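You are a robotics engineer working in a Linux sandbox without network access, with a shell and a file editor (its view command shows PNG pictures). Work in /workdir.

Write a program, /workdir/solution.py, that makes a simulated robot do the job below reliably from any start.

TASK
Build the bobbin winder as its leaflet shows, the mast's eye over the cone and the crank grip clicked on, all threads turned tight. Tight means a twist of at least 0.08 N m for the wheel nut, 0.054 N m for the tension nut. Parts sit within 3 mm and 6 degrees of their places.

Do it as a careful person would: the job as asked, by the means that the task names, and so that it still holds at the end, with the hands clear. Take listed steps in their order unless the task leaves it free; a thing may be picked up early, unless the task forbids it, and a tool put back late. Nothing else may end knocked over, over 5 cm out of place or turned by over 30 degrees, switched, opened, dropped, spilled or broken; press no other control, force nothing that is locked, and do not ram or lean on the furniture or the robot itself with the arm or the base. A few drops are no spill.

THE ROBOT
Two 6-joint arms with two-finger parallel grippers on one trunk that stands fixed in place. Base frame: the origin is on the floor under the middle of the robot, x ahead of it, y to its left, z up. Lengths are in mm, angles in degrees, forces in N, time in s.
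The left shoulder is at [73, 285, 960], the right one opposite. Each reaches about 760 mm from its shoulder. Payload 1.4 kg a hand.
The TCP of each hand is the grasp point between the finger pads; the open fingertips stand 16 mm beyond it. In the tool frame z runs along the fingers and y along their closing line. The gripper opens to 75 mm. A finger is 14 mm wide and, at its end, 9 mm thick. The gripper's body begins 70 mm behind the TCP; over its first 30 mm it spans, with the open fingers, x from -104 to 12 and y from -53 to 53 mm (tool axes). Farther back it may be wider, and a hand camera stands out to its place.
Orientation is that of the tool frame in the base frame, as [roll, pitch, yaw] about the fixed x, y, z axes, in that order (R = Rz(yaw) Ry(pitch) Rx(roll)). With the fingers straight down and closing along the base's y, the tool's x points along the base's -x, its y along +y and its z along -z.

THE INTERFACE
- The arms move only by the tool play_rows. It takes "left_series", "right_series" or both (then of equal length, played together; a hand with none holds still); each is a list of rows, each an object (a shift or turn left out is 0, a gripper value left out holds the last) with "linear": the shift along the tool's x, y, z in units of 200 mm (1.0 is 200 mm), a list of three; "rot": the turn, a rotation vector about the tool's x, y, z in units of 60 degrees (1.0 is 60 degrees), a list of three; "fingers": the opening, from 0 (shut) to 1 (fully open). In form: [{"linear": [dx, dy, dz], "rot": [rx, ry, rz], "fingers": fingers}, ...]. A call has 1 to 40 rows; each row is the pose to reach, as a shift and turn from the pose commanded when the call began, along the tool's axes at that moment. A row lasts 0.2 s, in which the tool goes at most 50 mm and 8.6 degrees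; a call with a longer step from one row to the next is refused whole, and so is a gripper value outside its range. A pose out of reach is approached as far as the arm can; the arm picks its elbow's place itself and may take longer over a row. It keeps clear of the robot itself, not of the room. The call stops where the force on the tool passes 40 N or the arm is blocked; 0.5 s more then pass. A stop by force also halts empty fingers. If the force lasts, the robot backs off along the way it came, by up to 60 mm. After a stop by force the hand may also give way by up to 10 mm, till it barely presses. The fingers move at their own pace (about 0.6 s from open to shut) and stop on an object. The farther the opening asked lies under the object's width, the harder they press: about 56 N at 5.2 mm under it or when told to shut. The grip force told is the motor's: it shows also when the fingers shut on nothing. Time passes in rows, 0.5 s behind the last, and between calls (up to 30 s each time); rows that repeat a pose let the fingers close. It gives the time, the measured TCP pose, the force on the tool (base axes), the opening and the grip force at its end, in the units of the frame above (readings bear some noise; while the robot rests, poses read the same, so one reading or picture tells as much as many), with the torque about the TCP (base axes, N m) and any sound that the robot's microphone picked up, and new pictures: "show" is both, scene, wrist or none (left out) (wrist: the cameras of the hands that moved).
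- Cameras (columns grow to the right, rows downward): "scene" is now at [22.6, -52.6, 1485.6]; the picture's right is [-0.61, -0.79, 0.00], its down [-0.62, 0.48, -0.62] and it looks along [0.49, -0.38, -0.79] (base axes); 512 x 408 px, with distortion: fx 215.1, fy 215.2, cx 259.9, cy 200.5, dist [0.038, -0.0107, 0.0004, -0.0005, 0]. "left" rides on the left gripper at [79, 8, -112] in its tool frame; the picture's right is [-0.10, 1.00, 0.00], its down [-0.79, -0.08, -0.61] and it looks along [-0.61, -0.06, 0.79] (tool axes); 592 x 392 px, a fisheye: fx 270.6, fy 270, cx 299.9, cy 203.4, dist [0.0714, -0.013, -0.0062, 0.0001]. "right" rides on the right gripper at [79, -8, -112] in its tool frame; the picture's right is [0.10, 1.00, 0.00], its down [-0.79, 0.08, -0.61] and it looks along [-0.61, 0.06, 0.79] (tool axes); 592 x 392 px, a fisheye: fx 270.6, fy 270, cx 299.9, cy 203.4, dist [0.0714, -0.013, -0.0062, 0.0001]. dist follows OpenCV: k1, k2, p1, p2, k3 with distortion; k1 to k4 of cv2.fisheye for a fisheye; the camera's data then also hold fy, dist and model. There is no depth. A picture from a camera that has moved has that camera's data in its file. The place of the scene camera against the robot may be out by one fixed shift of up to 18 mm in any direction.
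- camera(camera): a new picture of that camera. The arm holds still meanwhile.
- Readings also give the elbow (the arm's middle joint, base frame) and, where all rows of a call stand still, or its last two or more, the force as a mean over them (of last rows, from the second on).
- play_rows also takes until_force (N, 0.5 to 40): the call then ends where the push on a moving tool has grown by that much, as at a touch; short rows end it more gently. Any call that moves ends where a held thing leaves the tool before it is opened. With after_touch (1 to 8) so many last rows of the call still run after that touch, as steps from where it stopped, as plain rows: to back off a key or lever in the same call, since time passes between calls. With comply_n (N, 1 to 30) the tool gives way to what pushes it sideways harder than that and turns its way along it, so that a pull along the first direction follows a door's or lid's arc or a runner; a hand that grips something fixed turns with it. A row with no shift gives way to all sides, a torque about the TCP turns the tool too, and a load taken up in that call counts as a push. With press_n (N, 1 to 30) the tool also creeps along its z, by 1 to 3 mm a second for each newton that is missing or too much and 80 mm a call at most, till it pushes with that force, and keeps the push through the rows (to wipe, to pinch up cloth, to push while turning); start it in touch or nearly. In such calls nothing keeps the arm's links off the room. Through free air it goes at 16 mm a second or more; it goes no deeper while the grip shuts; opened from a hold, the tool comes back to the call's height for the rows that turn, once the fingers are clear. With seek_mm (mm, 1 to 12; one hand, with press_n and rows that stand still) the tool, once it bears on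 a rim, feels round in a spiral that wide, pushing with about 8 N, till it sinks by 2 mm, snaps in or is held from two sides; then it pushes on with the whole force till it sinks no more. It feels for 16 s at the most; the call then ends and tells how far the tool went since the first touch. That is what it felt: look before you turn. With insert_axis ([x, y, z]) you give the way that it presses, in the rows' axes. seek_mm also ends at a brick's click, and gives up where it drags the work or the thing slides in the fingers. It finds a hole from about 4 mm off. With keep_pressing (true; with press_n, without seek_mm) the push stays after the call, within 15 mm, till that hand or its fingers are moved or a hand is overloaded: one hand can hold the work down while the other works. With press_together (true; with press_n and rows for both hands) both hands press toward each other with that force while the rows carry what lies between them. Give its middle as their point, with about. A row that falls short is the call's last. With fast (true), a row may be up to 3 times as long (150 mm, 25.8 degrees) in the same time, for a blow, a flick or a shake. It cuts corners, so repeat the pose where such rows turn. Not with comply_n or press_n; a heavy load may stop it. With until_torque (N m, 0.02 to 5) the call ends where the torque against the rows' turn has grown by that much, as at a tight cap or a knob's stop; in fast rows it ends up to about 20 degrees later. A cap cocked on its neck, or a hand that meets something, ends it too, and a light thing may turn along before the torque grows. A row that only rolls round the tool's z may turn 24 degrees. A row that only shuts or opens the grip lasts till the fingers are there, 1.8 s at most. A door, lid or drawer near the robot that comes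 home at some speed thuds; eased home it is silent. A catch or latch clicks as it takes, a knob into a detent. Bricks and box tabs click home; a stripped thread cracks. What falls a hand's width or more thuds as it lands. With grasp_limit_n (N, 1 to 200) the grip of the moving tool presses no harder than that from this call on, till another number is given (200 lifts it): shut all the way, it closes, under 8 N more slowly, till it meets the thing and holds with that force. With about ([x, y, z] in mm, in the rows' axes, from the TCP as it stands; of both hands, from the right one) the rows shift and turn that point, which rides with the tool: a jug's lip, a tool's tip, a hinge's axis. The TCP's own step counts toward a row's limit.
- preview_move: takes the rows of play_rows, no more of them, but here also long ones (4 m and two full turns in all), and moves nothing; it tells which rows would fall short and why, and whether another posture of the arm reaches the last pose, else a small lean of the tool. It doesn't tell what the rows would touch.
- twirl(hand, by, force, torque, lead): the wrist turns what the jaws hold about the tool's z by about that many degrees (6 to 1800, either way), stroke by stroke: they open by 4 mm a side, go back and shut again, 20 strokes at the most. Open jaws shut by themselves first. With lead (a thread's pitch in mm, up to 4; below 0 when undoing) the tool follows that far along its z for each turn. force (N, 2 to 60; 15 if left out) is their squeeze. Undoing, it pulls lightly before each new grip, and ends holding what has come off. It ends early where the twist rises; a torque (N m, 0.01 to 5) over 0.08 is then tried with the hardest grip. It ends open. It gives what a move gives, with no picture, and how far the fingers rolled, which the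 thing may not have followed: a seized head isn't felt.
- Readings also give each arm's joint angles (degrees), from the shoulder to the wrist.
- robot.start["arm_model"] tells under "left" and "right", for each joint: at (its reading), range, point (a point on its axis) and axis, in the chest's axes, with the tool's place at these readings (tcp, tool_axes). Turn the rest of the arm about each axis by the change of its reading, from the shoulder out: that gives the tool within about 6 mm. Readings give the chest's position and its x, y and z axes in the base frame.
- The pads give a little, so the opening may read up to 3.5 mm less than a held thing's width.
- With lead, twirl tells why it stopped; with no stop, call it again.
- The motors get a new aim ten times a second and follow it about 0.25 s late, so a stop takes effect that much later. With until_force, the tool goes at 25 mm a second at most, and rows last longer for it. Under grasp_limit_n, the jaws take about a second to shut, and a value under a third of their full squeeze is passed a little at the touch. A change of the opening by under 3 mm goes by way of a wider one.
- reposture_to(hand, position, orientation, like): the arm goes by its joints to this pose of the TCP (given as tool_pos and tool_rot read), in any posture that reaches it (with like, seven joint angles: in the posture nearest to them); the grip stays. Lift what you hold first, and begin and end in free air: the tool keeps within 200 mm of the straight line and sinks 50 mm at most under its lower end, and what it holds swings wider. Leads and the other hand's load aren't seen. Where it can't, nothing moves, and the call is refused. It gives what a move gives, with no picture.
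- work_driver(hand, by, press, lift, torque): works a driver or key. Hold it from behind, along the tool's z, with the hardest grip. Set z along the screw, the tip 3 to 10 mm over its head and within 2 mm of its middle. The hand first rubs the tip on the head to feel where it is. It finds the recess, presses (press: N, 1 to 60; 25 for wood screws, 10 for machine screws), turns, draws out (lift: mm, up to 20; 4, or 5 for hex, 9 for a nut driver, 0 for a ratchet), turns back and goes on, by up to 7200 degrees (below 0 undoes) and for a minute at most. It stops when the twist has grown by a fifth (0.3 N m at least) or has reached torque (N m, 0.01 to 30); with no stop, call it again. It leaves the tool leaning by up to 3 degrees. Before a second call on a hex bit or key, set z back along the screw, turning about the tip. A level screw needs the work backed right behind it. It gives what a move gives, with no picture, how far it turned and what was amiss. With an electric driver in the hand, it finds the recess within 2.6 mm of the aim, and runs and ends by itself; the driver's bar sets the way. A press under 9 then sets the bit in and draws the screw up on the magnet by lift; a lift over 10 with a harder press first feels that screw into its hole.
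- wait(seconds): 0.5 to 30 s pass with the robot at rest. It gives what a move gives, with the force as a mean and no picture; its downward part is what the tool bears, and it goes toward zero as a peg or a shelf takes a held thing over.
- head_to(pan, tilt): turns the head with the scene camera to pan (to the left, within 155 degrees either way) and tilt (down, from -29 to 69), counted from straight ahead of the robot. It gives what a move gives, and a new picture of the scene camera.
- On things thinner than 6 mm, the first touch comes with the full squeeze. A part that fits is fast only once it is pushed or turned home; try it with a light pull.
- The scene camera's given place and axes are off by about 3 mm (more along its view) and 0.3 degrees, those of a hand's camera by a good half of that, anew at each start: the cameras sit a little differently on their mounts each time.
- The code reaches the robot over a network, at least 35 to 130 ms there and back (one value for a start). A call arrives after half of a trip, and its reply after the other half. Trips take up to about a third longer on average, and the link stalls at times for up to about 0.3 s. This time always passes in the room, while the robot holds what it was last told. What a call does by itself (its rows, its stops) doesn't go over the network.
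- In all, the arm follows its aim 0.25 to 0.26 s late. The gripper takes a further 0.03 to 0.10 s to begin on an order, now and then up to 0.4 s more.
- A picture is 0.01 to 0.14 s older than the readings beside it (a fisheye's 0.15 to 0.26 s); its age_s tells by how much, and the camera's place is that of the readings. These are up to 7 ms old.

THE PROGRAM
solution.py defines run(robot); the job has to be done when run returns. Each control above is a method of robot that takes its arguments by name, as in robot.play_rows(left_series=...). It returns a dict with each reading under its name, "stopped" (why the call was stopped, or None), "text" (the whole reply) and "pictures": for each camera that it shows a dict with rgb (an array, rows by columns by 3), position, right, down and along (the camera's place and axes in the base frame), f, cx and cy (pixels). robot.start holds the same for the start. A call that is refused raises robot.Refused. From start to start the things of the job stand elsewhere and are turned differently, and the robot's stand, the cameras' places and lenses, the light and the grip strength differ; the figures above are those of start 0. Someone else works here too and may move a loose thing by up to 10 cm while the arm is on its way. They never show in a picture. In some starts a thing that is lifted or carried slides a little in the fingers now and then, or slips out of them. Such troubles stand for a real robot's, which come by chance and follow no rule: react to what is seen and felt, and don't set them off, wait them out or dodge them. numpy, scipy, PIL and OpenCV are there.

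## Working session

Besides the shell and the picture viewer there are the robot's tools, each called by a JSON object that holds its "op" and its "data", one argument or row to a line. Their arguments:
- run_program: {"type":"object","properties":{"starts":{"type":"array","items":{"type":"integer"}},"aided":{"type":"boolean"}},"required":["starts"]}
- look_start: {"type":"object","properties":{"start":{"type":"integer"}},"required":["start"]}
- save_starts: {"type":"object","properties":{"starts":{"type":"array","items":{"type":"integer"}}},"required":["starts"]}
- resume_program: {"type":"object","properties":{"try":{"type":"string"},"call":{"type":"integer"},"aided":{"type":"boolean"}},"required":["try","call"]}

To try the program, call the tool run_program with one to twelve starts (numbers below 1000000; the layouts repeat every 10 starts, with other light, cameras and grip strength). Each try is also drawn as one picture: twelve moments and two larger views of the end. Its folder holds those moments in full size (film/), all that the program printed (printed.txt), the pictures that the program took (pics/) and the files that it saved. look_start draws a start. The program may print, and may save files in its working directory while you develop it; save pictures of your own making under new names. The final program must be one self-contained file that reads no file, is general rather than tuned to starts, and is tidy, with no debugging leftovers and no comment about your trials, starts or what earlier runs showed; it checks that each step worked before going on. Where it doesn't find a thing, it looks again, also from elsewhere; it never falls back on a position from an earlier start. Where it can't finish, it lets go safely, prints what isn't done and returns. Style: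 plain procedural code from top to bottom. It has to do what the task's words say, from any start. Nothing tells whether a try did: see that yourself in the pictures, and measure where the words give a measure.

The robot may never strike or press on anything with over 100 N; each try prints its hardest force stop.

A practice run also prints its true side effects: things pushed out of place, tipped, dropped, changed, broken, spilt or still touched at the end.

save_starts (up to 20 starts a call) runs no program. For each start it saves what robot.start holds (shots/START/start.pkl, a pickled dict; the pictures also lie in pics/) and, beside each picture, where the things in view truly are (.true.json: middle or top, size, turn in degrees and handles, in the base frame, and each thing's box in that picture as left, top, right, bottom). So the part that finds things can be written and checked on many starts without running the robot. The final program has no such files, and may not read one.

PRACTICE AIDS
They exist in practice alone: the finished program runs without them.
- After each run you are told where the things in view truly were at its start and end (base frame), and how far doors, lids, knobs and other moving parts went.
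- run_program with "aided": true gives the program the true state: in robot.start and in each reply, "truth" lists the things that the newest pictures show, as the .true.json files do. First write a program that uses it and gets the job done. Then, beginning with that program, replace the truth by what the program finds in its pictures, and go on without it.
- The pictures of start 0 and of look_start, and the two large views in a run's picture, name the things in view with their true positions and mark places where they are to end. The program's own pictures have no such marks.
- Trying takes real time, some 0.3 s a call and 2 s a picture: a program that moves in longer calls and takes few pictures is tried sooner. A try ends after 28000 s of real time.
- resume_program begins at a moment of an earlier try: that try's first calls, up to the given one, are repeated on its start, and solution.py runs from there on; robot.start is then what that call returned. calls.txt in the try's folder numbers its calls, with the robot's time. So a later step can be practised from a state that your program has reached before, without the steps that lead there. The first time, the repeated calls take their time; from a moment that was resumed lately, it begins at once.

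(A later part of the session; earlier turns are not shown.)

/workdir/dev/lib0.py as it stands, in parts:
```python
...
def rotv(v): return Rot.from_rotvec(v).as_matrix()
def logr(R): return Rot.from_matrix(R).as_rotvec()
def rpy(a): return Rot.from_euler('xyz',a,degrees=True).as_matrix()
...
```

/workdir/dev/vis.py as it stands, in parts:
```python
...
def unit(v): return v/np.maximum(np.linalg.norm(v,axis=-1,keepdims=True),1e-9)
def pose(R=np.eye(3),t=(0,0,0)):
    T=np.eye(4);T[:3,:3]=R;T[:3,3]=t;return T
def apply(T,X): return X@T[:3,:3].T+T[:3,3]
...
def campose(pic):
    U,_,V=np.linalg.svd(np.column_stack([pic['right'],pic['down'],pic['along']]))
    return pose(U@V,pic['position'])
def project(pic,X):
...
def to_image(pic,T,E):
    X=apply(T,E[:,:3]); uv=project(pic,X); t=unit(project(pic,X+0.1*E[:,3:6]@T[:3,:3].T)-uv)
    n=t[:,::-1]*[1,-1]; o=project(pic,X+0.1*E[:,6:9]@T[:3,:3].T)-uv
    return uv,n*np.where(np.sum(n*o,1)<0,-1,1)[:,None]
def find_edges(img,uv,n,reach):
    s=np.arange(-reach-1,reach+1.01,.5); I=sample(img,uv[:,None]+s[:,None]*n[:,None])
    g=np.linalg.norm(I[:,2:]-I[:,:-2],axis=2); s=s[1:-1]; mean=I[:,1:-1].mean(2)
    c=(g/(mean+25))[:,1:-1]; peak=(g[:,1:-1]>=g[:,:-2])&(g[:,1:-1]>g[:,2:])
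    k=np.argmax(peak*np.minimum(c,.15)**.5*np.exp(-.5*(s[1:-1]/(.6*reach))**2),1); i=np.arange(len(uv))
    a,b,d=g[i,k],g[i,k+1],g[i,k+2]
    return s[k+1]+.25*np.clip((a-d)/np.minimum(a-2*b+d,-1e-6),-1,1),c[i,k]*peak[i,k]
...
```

View /workdir/out/maps.png

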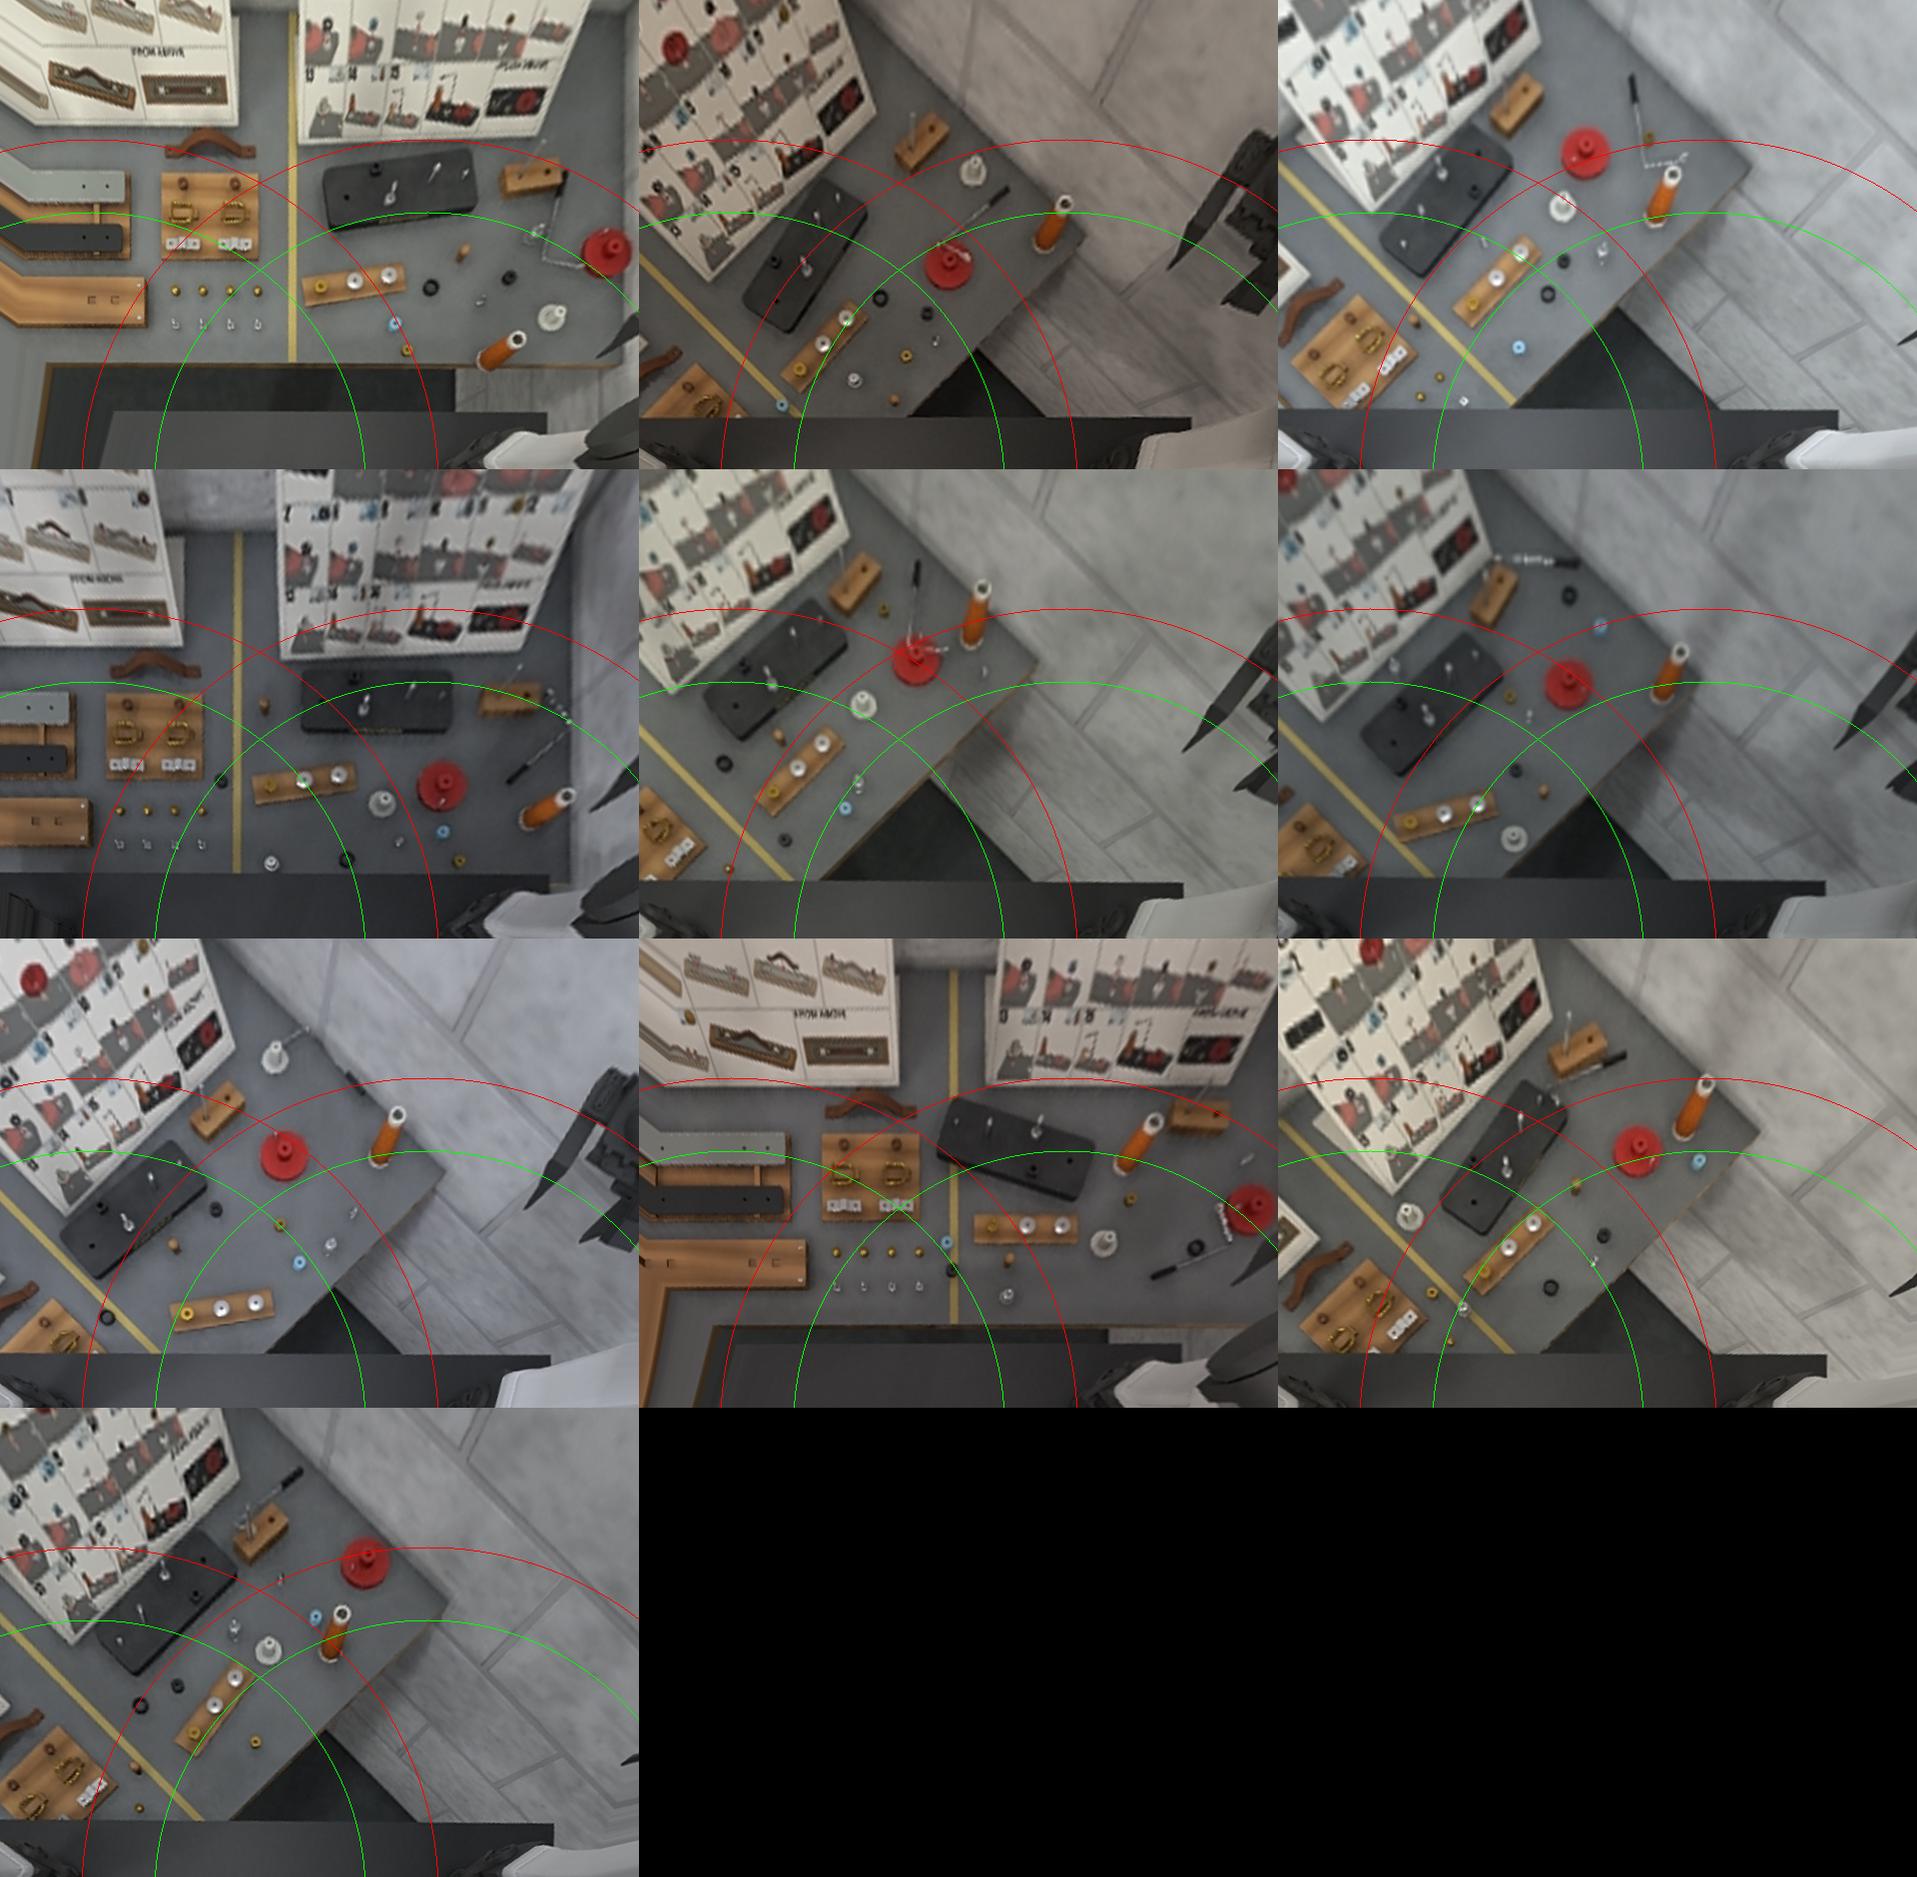

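View /workdir/out/side.png

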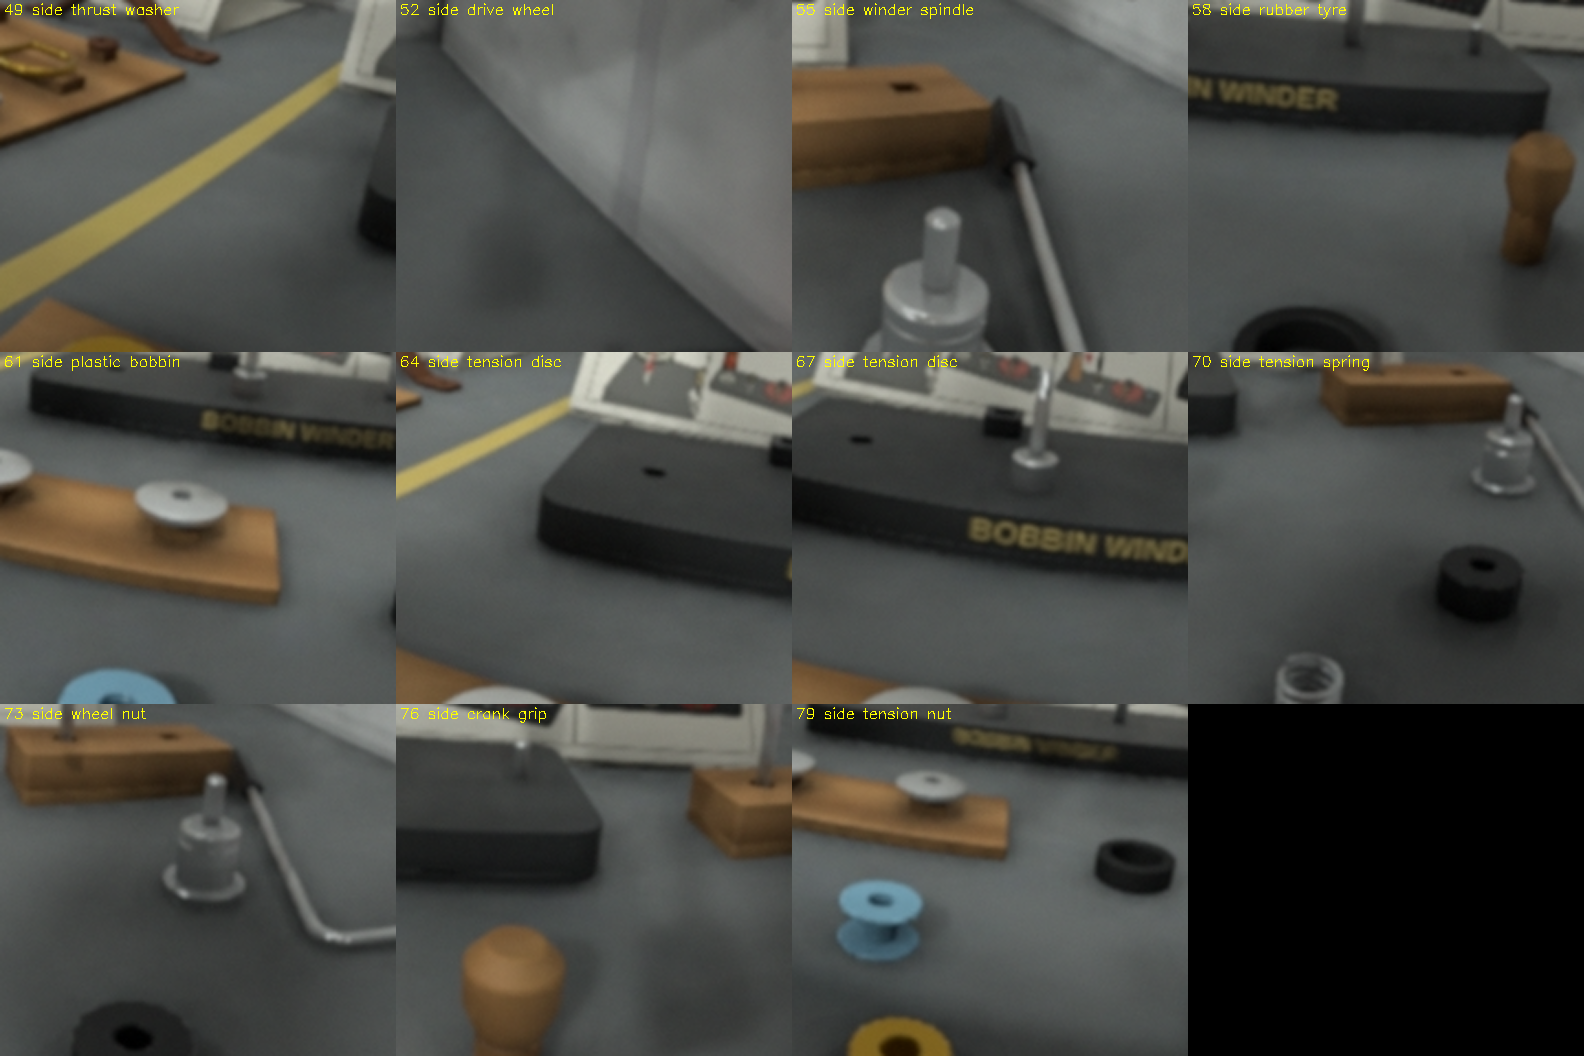

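View /workdir/out/top.png

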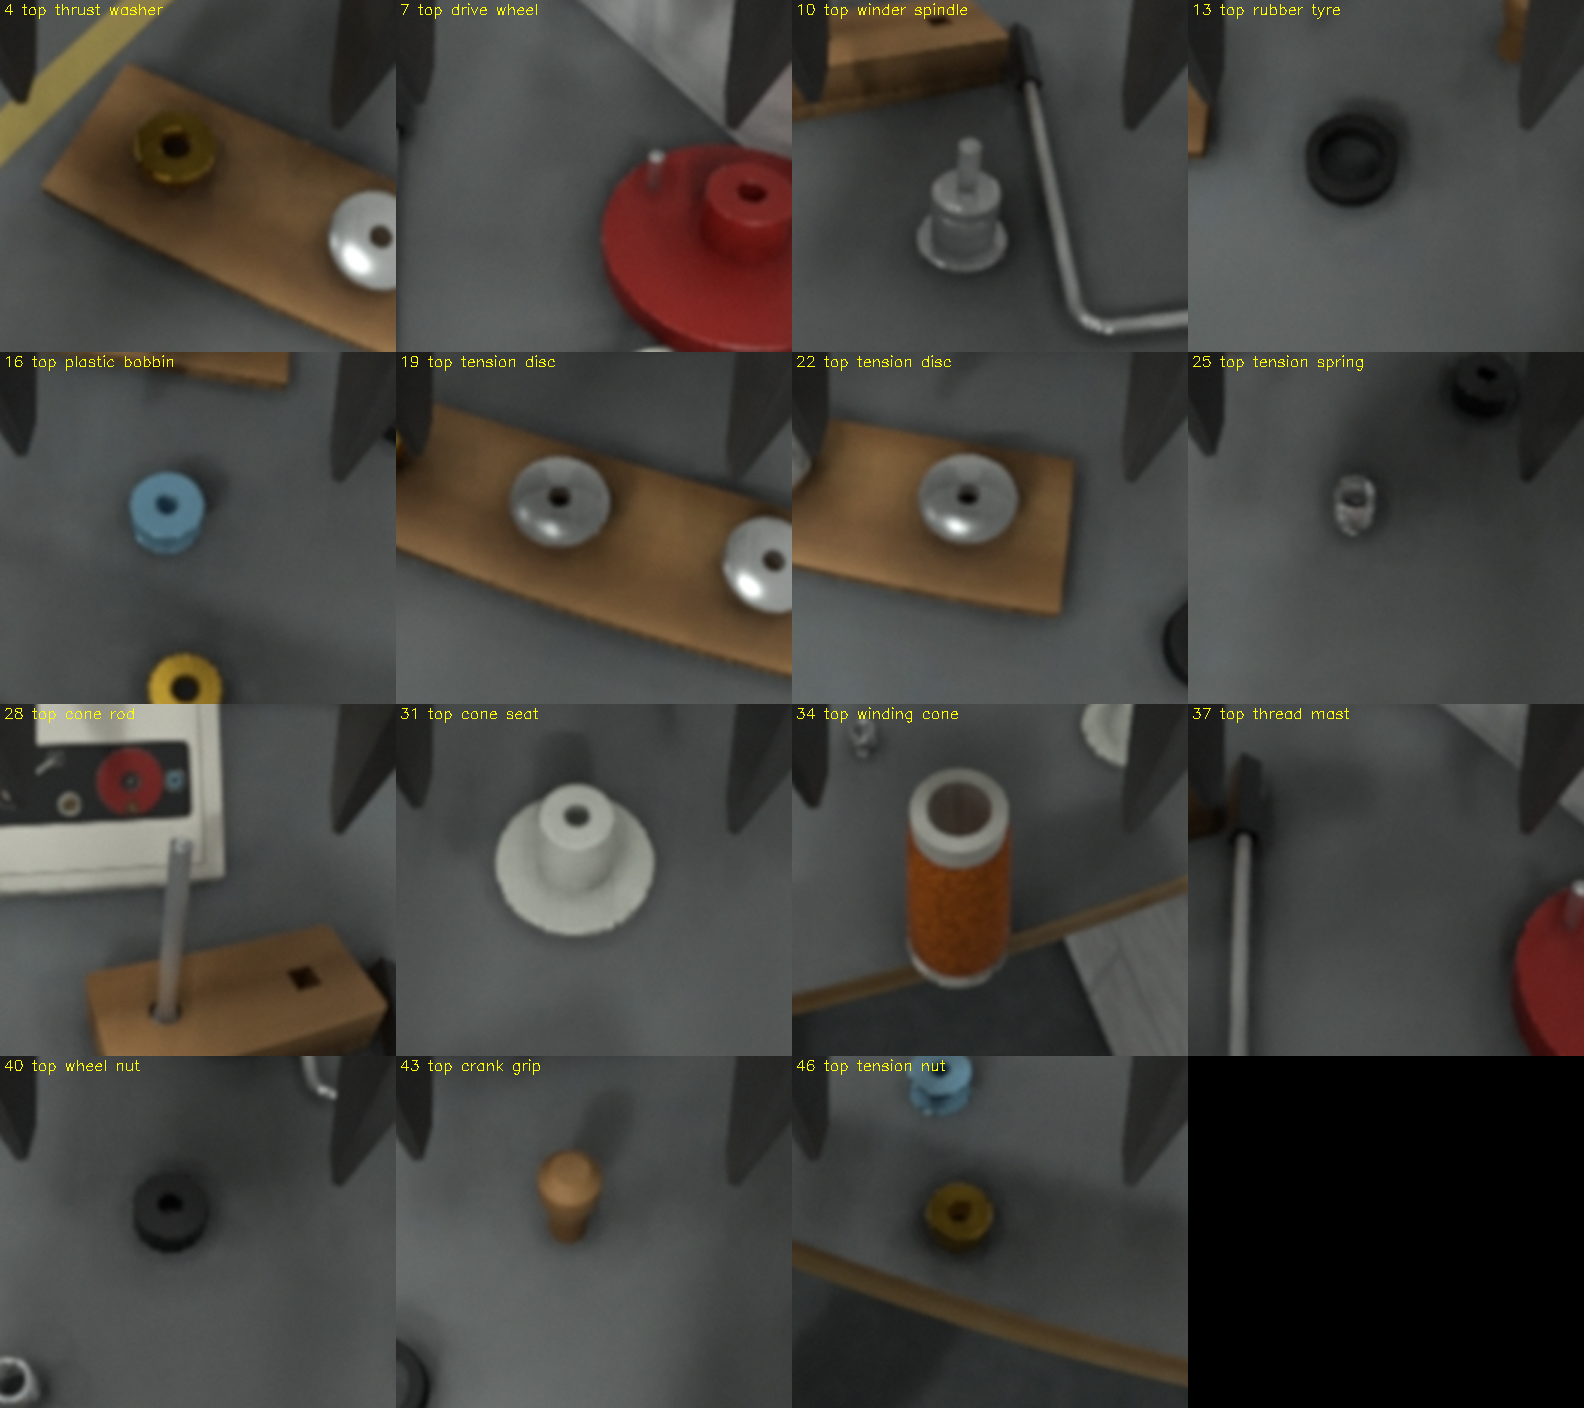

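```bash
cd /workdir; cat > dev/fing.py <<'E'
import sys; sys.path.insert(0,'dev')
from lib0 import *; from vis import *
L=pickle.load(open('runs/007_start3/log.pkl','rb'))
ims=[]
for l in L:
    if l['tag'].startswith('own'):
        for h,pic in l['r']['pictures'].items():
            if h=='scene': continue
            tool=pose(rpy(l['r'][h+'_tool_rot']),l['r'][h+'_tool_pos']); M=inv(tool)@campose(pic)
            print(l['tag'],h,l['r'][h+'_grip_width'],M[:3,3],M[:3,:3].round(4).ravel().tolist() if l['tag']=='own75' else '')
            if h!='right' or l['tag'] not in('own75','own22'): continue
            sc=3; im=cv2.resize(pic['rgb'][...,::-1],None,fx=sc,fy=sc,interpolation=cv2.INTER_CUBIC); im=(255*(im/255.)**.55).astype(np.uint8)
            w=l['r'][h+'_grip_width']/2
            for s in(1,-1):
                for z in (16,0,-20,-40,-60):
                    for x,y,c in((7,0,(0,255,0)),(-7,0,(0,255,255)),(7,9,(0,0,255))):
                        p=project(pic,apply(inv(M),np.array([x,s*(w+y),z]))); cv2.circle(im,tuple(((p+.5)*sc).astype(int)),2,c,-1)
            ims.append(im[400:])
cv2.imwrite('out/a.png',np.vstack(ims))
print([ (i,l['tag']) for i,l in enumerate(L) if l['tag']])
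E
python dev/fing.py
```

```text
own75 left 74.6 [  78.62    7.16 -112.44] [-0.0979, -0.7871, -0.609, 0.9952, -0.078, -0.0592, -0.001, -0.6119, 0.7909]
own40 left 39.9 [  78.61    7.46 -112.29] 
own22 left 21.8 [  78.51    7.46 -112.29] 
own8 left 8.1 [  78.51    7.46 -112.39] 
own0 left 0.0 [  78.51    7.56 -112.29] Traceback (most recent call last):
  File "/workdir/dev/fing.py", line 19, in <module>
    cv2.imwrite('out/a.png',np.vstack(ims))
                            ~~~~~~~~~^^^^^
    return _nx.concatenate(arrs, 0, dtype=dtype, casting=casting)
           ~~~~~~~~~~~~~~~^^^^^^^^^^^^^^^^^^^^^^^^^^^^^^^^^^^^^^^
ValueError: need at least one array to concatenate
```

View /workdir/out/a.png

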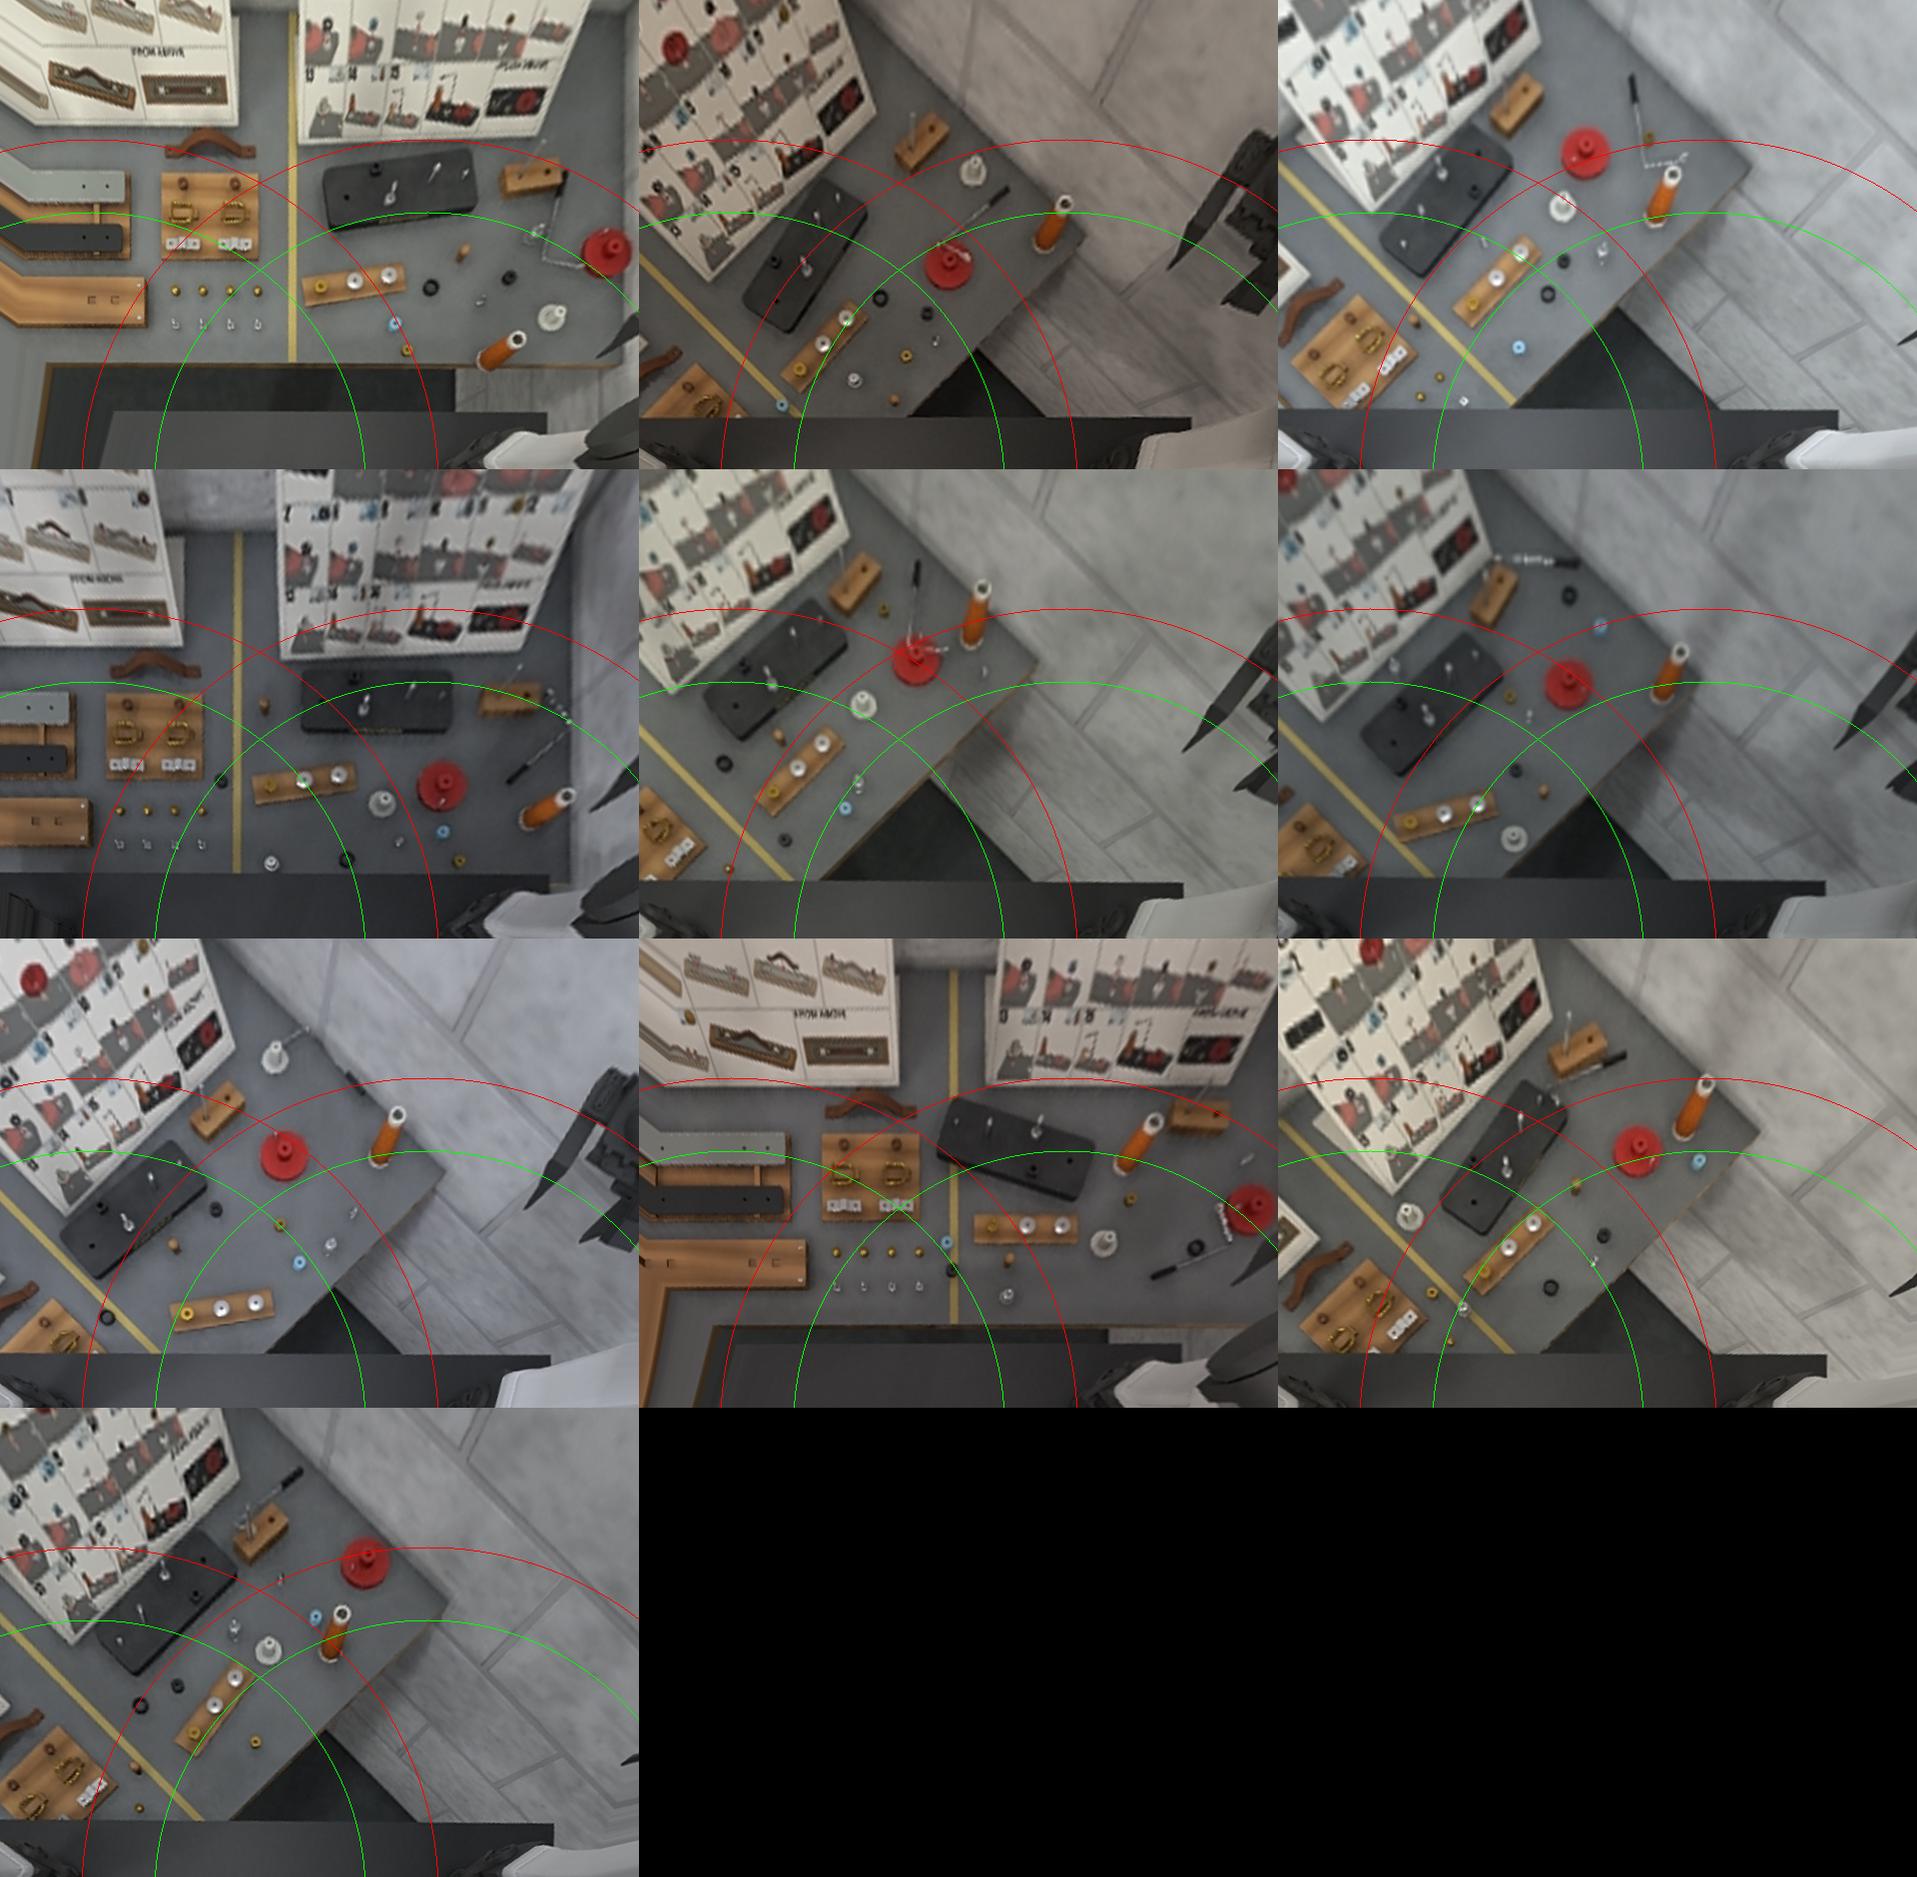

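```bash
cd /workdir; sed -i "s/if h!='right' or /if /" dev/fing.py; python dev/fing.py | tail -1
```

```text
[(0, 'sync'), (1, 'sync'), (4, 'own75'), (5, 'own40'), (6, 'own22'), (7, 'own8'), (8, 'own0'), (11, 'other'), (13, 'other'), (15, 'other'), (17, 'other'), (19, 'other'), (21, 'other')]
```

View /workdir/out/a.png

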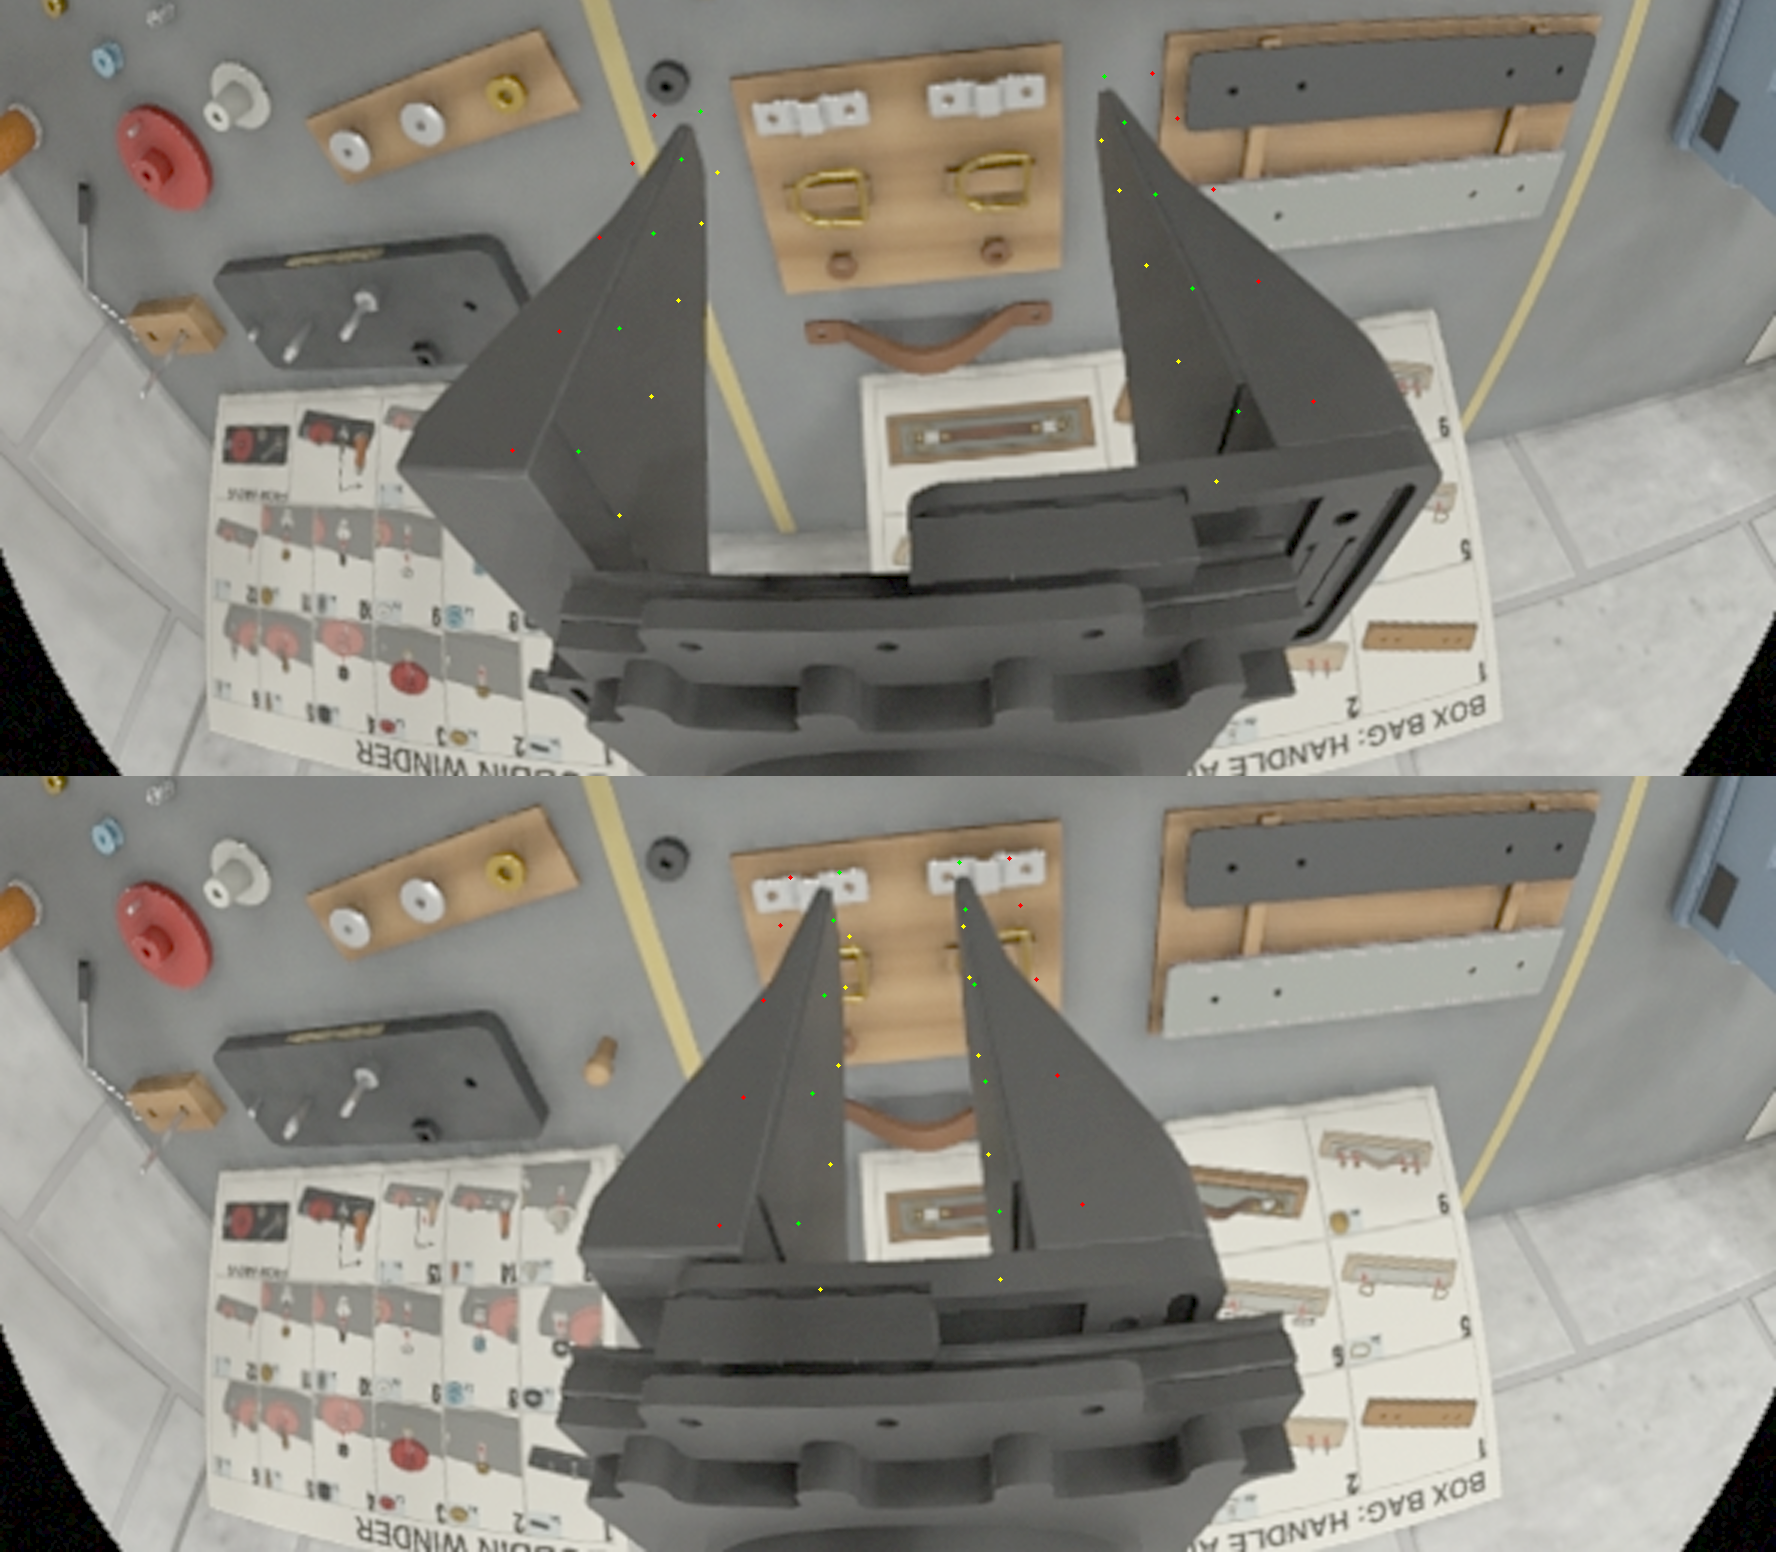

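```bash
cd /workdir; cat > dev/fing2.py <<'E'
import sys; sys.path.insert(0,'dev')
from lib0 import *; from vis import *
def X6(e): return pose(rotv(np.asarray(e[:3])/100),e[3:6])
sets=[]
def add(rs,h):
    out=[]
    for r in rs:
        pic=r['pictures'][h]; tool=pose(rpy(r[h+'_tool_rot']),r[h+'_tool_pos']); out.append((pic,inv(tool)@campose(pic),r[h+'_grip_width']))
    sets.append((h,out))
L=pickle.load(open('runs/007_start3/log.pkl','rb')); add([l['r'] for l in L if l['tag'] in('own75','own40','own22')],'left')
for s in range(20,30):
    L=pickle.load(open(f'runs/006_start{s}/log.pkl','rb'))
    for h in('left','right'):
        rs=[l['r'] for l in L if l['tag'] in('scan','cal') and l['h']==h][::3][:5]
        if len(rs)>2: add(rs,h)
for s in range(10):
    r=pickle.load(open(f'shots/{s}/start.pkl','rb'))
    for h in('left','right'): add([r],h)
for h in('left','right'):
    Ms=np.array([v[0][1] for hh,v in sets if hh==h]); print(h,Ms[:,:3,3].mean(0),Ms[:,:3,3].std(0),np.degrees(logr(Ms[:,:3,:3])).mean(0),np.degrees(logr(Ms[:,:3,:3])).std(0))
# outer ridge (x,y) at z=15,-8,-35 ; inner ridge x at z=15,0,-25 (y=0)
par=np.array([3,2,7,7,12,17, -3,-8,-35.])
def ridges(p,w):
    o=np.array([[p[0],p[1],15],[p[2],p[3],-8],[p[4],p[5],-35]]); i=np.array([[p[6],0,14],[p[7],0,2],[p[8],0,-25]]); E=[]
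    for line,out in((o,(0,1,0)),(i,(-1,-1,0))):
        for a,b in zip(line,line[1:]):
            f=np.linspace(.08,.92,12)[:,None]; E.append(np.c_[a+f*(b-a)+[0,w/2,0],np.tile(np.r_[unit(b-a),out,1],(12,1))])
    E=np.vstack(E); return np.vstack([E,E*[1,-1,1,1,-1,1,1,-1,1,1]])
X=np.zeros((len(sets),6)); n=len(par)
for reach in (10,8,8,6,6,4,4,3,3,2,2):
    N=n+X.size; pr=np.r_[np.full(n,.02),np.tile([1/.3]*3+[1/1.7]*3,len(sets))]**2*.3; H=np.diag(pr); g=-pr*np.r_[par*0,X.ravel()]; rms=[]
    for k,(h,views) in enumerate(sets):
        for pic,M,w in views:
            f=lambda p,x:to_image(pic,inv(M)@X6(x),ridges(p,w))
            uv,nn=f(par,X[k]); d,c=find_edges(pic['rgb'].astype(np.float32),uv,nn,reach); wt=np.clip(c/.06,0,1)**2/(1+(d/(.3*reach))**2)**2
            J=np.zeros((len(uv),N))
            for j in range(n): J[:,j]=np.sum((f(par+np.eye(n)[j]*.01,X[k])[0]-uv)*nn,1)/.01
            for j in range(6): J[:,n+6*k+j]=np.sum((f(par,X[k]+np.eye(6)[j]*.01)[0]-uv)*nn,1)/.01
            H+=J.T@(J*wt[:,None]); g+=J.T@(wt*d); rms.append([np.sqrt(np.sum(wt*d*d)/wt.sum()),wt.mean()])
    x=np.linalg.solve(H,g); par+=x[:n]; X+=x[n:].reshape(-1,6); print(reach,par,np.mean(rms,0))
print(X.mean(0),X.std(0)); print(X[:8])
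ims=[]
for k,j in((0,0),(0,2),(2,0)):
    pic,M,w=sets[k][1][j]; sc=3; im=cv2.resize(pic['rgb'][...,::-1],None,fx=sc,fy=sc,interpolation=cv2.INTER_CUBIC); im=(255*(im/255.)**.55).astype(np.uint8)
    for p in to_image(pic,inv(M)@X6(X[k]),ridges(par,w))[0]: cv2.circle(im,tuple(((p+.5)*sc).astype(int)),2,(0,255,0),-1)
    ims.append(im[420:920,350:1500])
cv2.imwrite('out/a.png',np.vstack(ims))
E
python dev/fing2.py
```

```text
left [  78.9     7.66 -112.4 ] [0.29 0.29 0.15] [-28.46 -31.36  91.75] [0.05 0.06 0.05]
right [  78.98   -7.68 -111.04] [0.42 0.42 0.24] [-30.55 -27.72  81.09] [0.06 0.05 0.06]
10 [  4.62   0.08   4.6    9.03  11.81  15.91  -3.46 -11.52 -33.38] [1.7  0.48]
8 [  5.11   0.71   4.76   9.68  13.58  14.37  -5.08 -15.51 -34.96] [1.13 0.57]
8 [  5.72   1.03   4.74   9.79  14.96  12.59  -7.19 -17.53 -35.03] [1.01 0.62]
6 [  5.81   1.4    4.59   9.63  15.67  11.17  -7.5  -17.66 -34.79] [0.75 0.62]
6 [  6.79   0.91   4.47   9.35  16.19   9.86  -7.42 -17.63 -34.67] [0.73 0.64]
4 [  7.36   0.5    4.09   9.42  16.59   8.63  -6.9  -17.24 -34.41] [0.54 0.58]
4 [  7.44   0.68   3.99   9.34  16.59   8.32  -6.78 -17.16 -34.41] [0.53 0.6 ]
3 [  7.68   0.54   3.8    9.34  16.53   8.07  -6.47 -16.94 -34.3 ] [0.43 0.54]
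3 [  7.59   0.75   3.8    9.24  16.48   7.95  -6.42 -16.92 -34.3 ] [0.43 0.55]
2 [  7.72   0.65   3.65   9.3   16.37   7.94  -6.21 -16.78 -34.2 ] [0.33 0.46]
2 [  7.81   0.61   3.59   9.32  16.33   7.92  -6.17 -16.75 -34.16] [0.32 0.46]
[ 0.04 -0.   -0.01  0.   -0.24  0.01] [0.28 0.31 0.17 1.2  1.05 2.22]
[[ 0.57 -0.27  0.04 -0.23 -1.46 -0.4 ]
 [-0.01  0.2   0.03  0.66 -0.93  0.29]
 [ 0.4  -0.03 -0.29  1.67 -0.27 -2.84]
 [-0.25 -0.63  0.09 -1.3   0.7   1.97]
 [-0.08  0.1  -0.01  1.03  0.42 -1.99]
 [-0.2   0.13  0.19 -2.05  0.02  4.73]
 [-0.02  0.51 -0.12 -0.67  0.45  1.24]
 [-0.2   0.07  0.11  0.65  0.37  0.37]]
```

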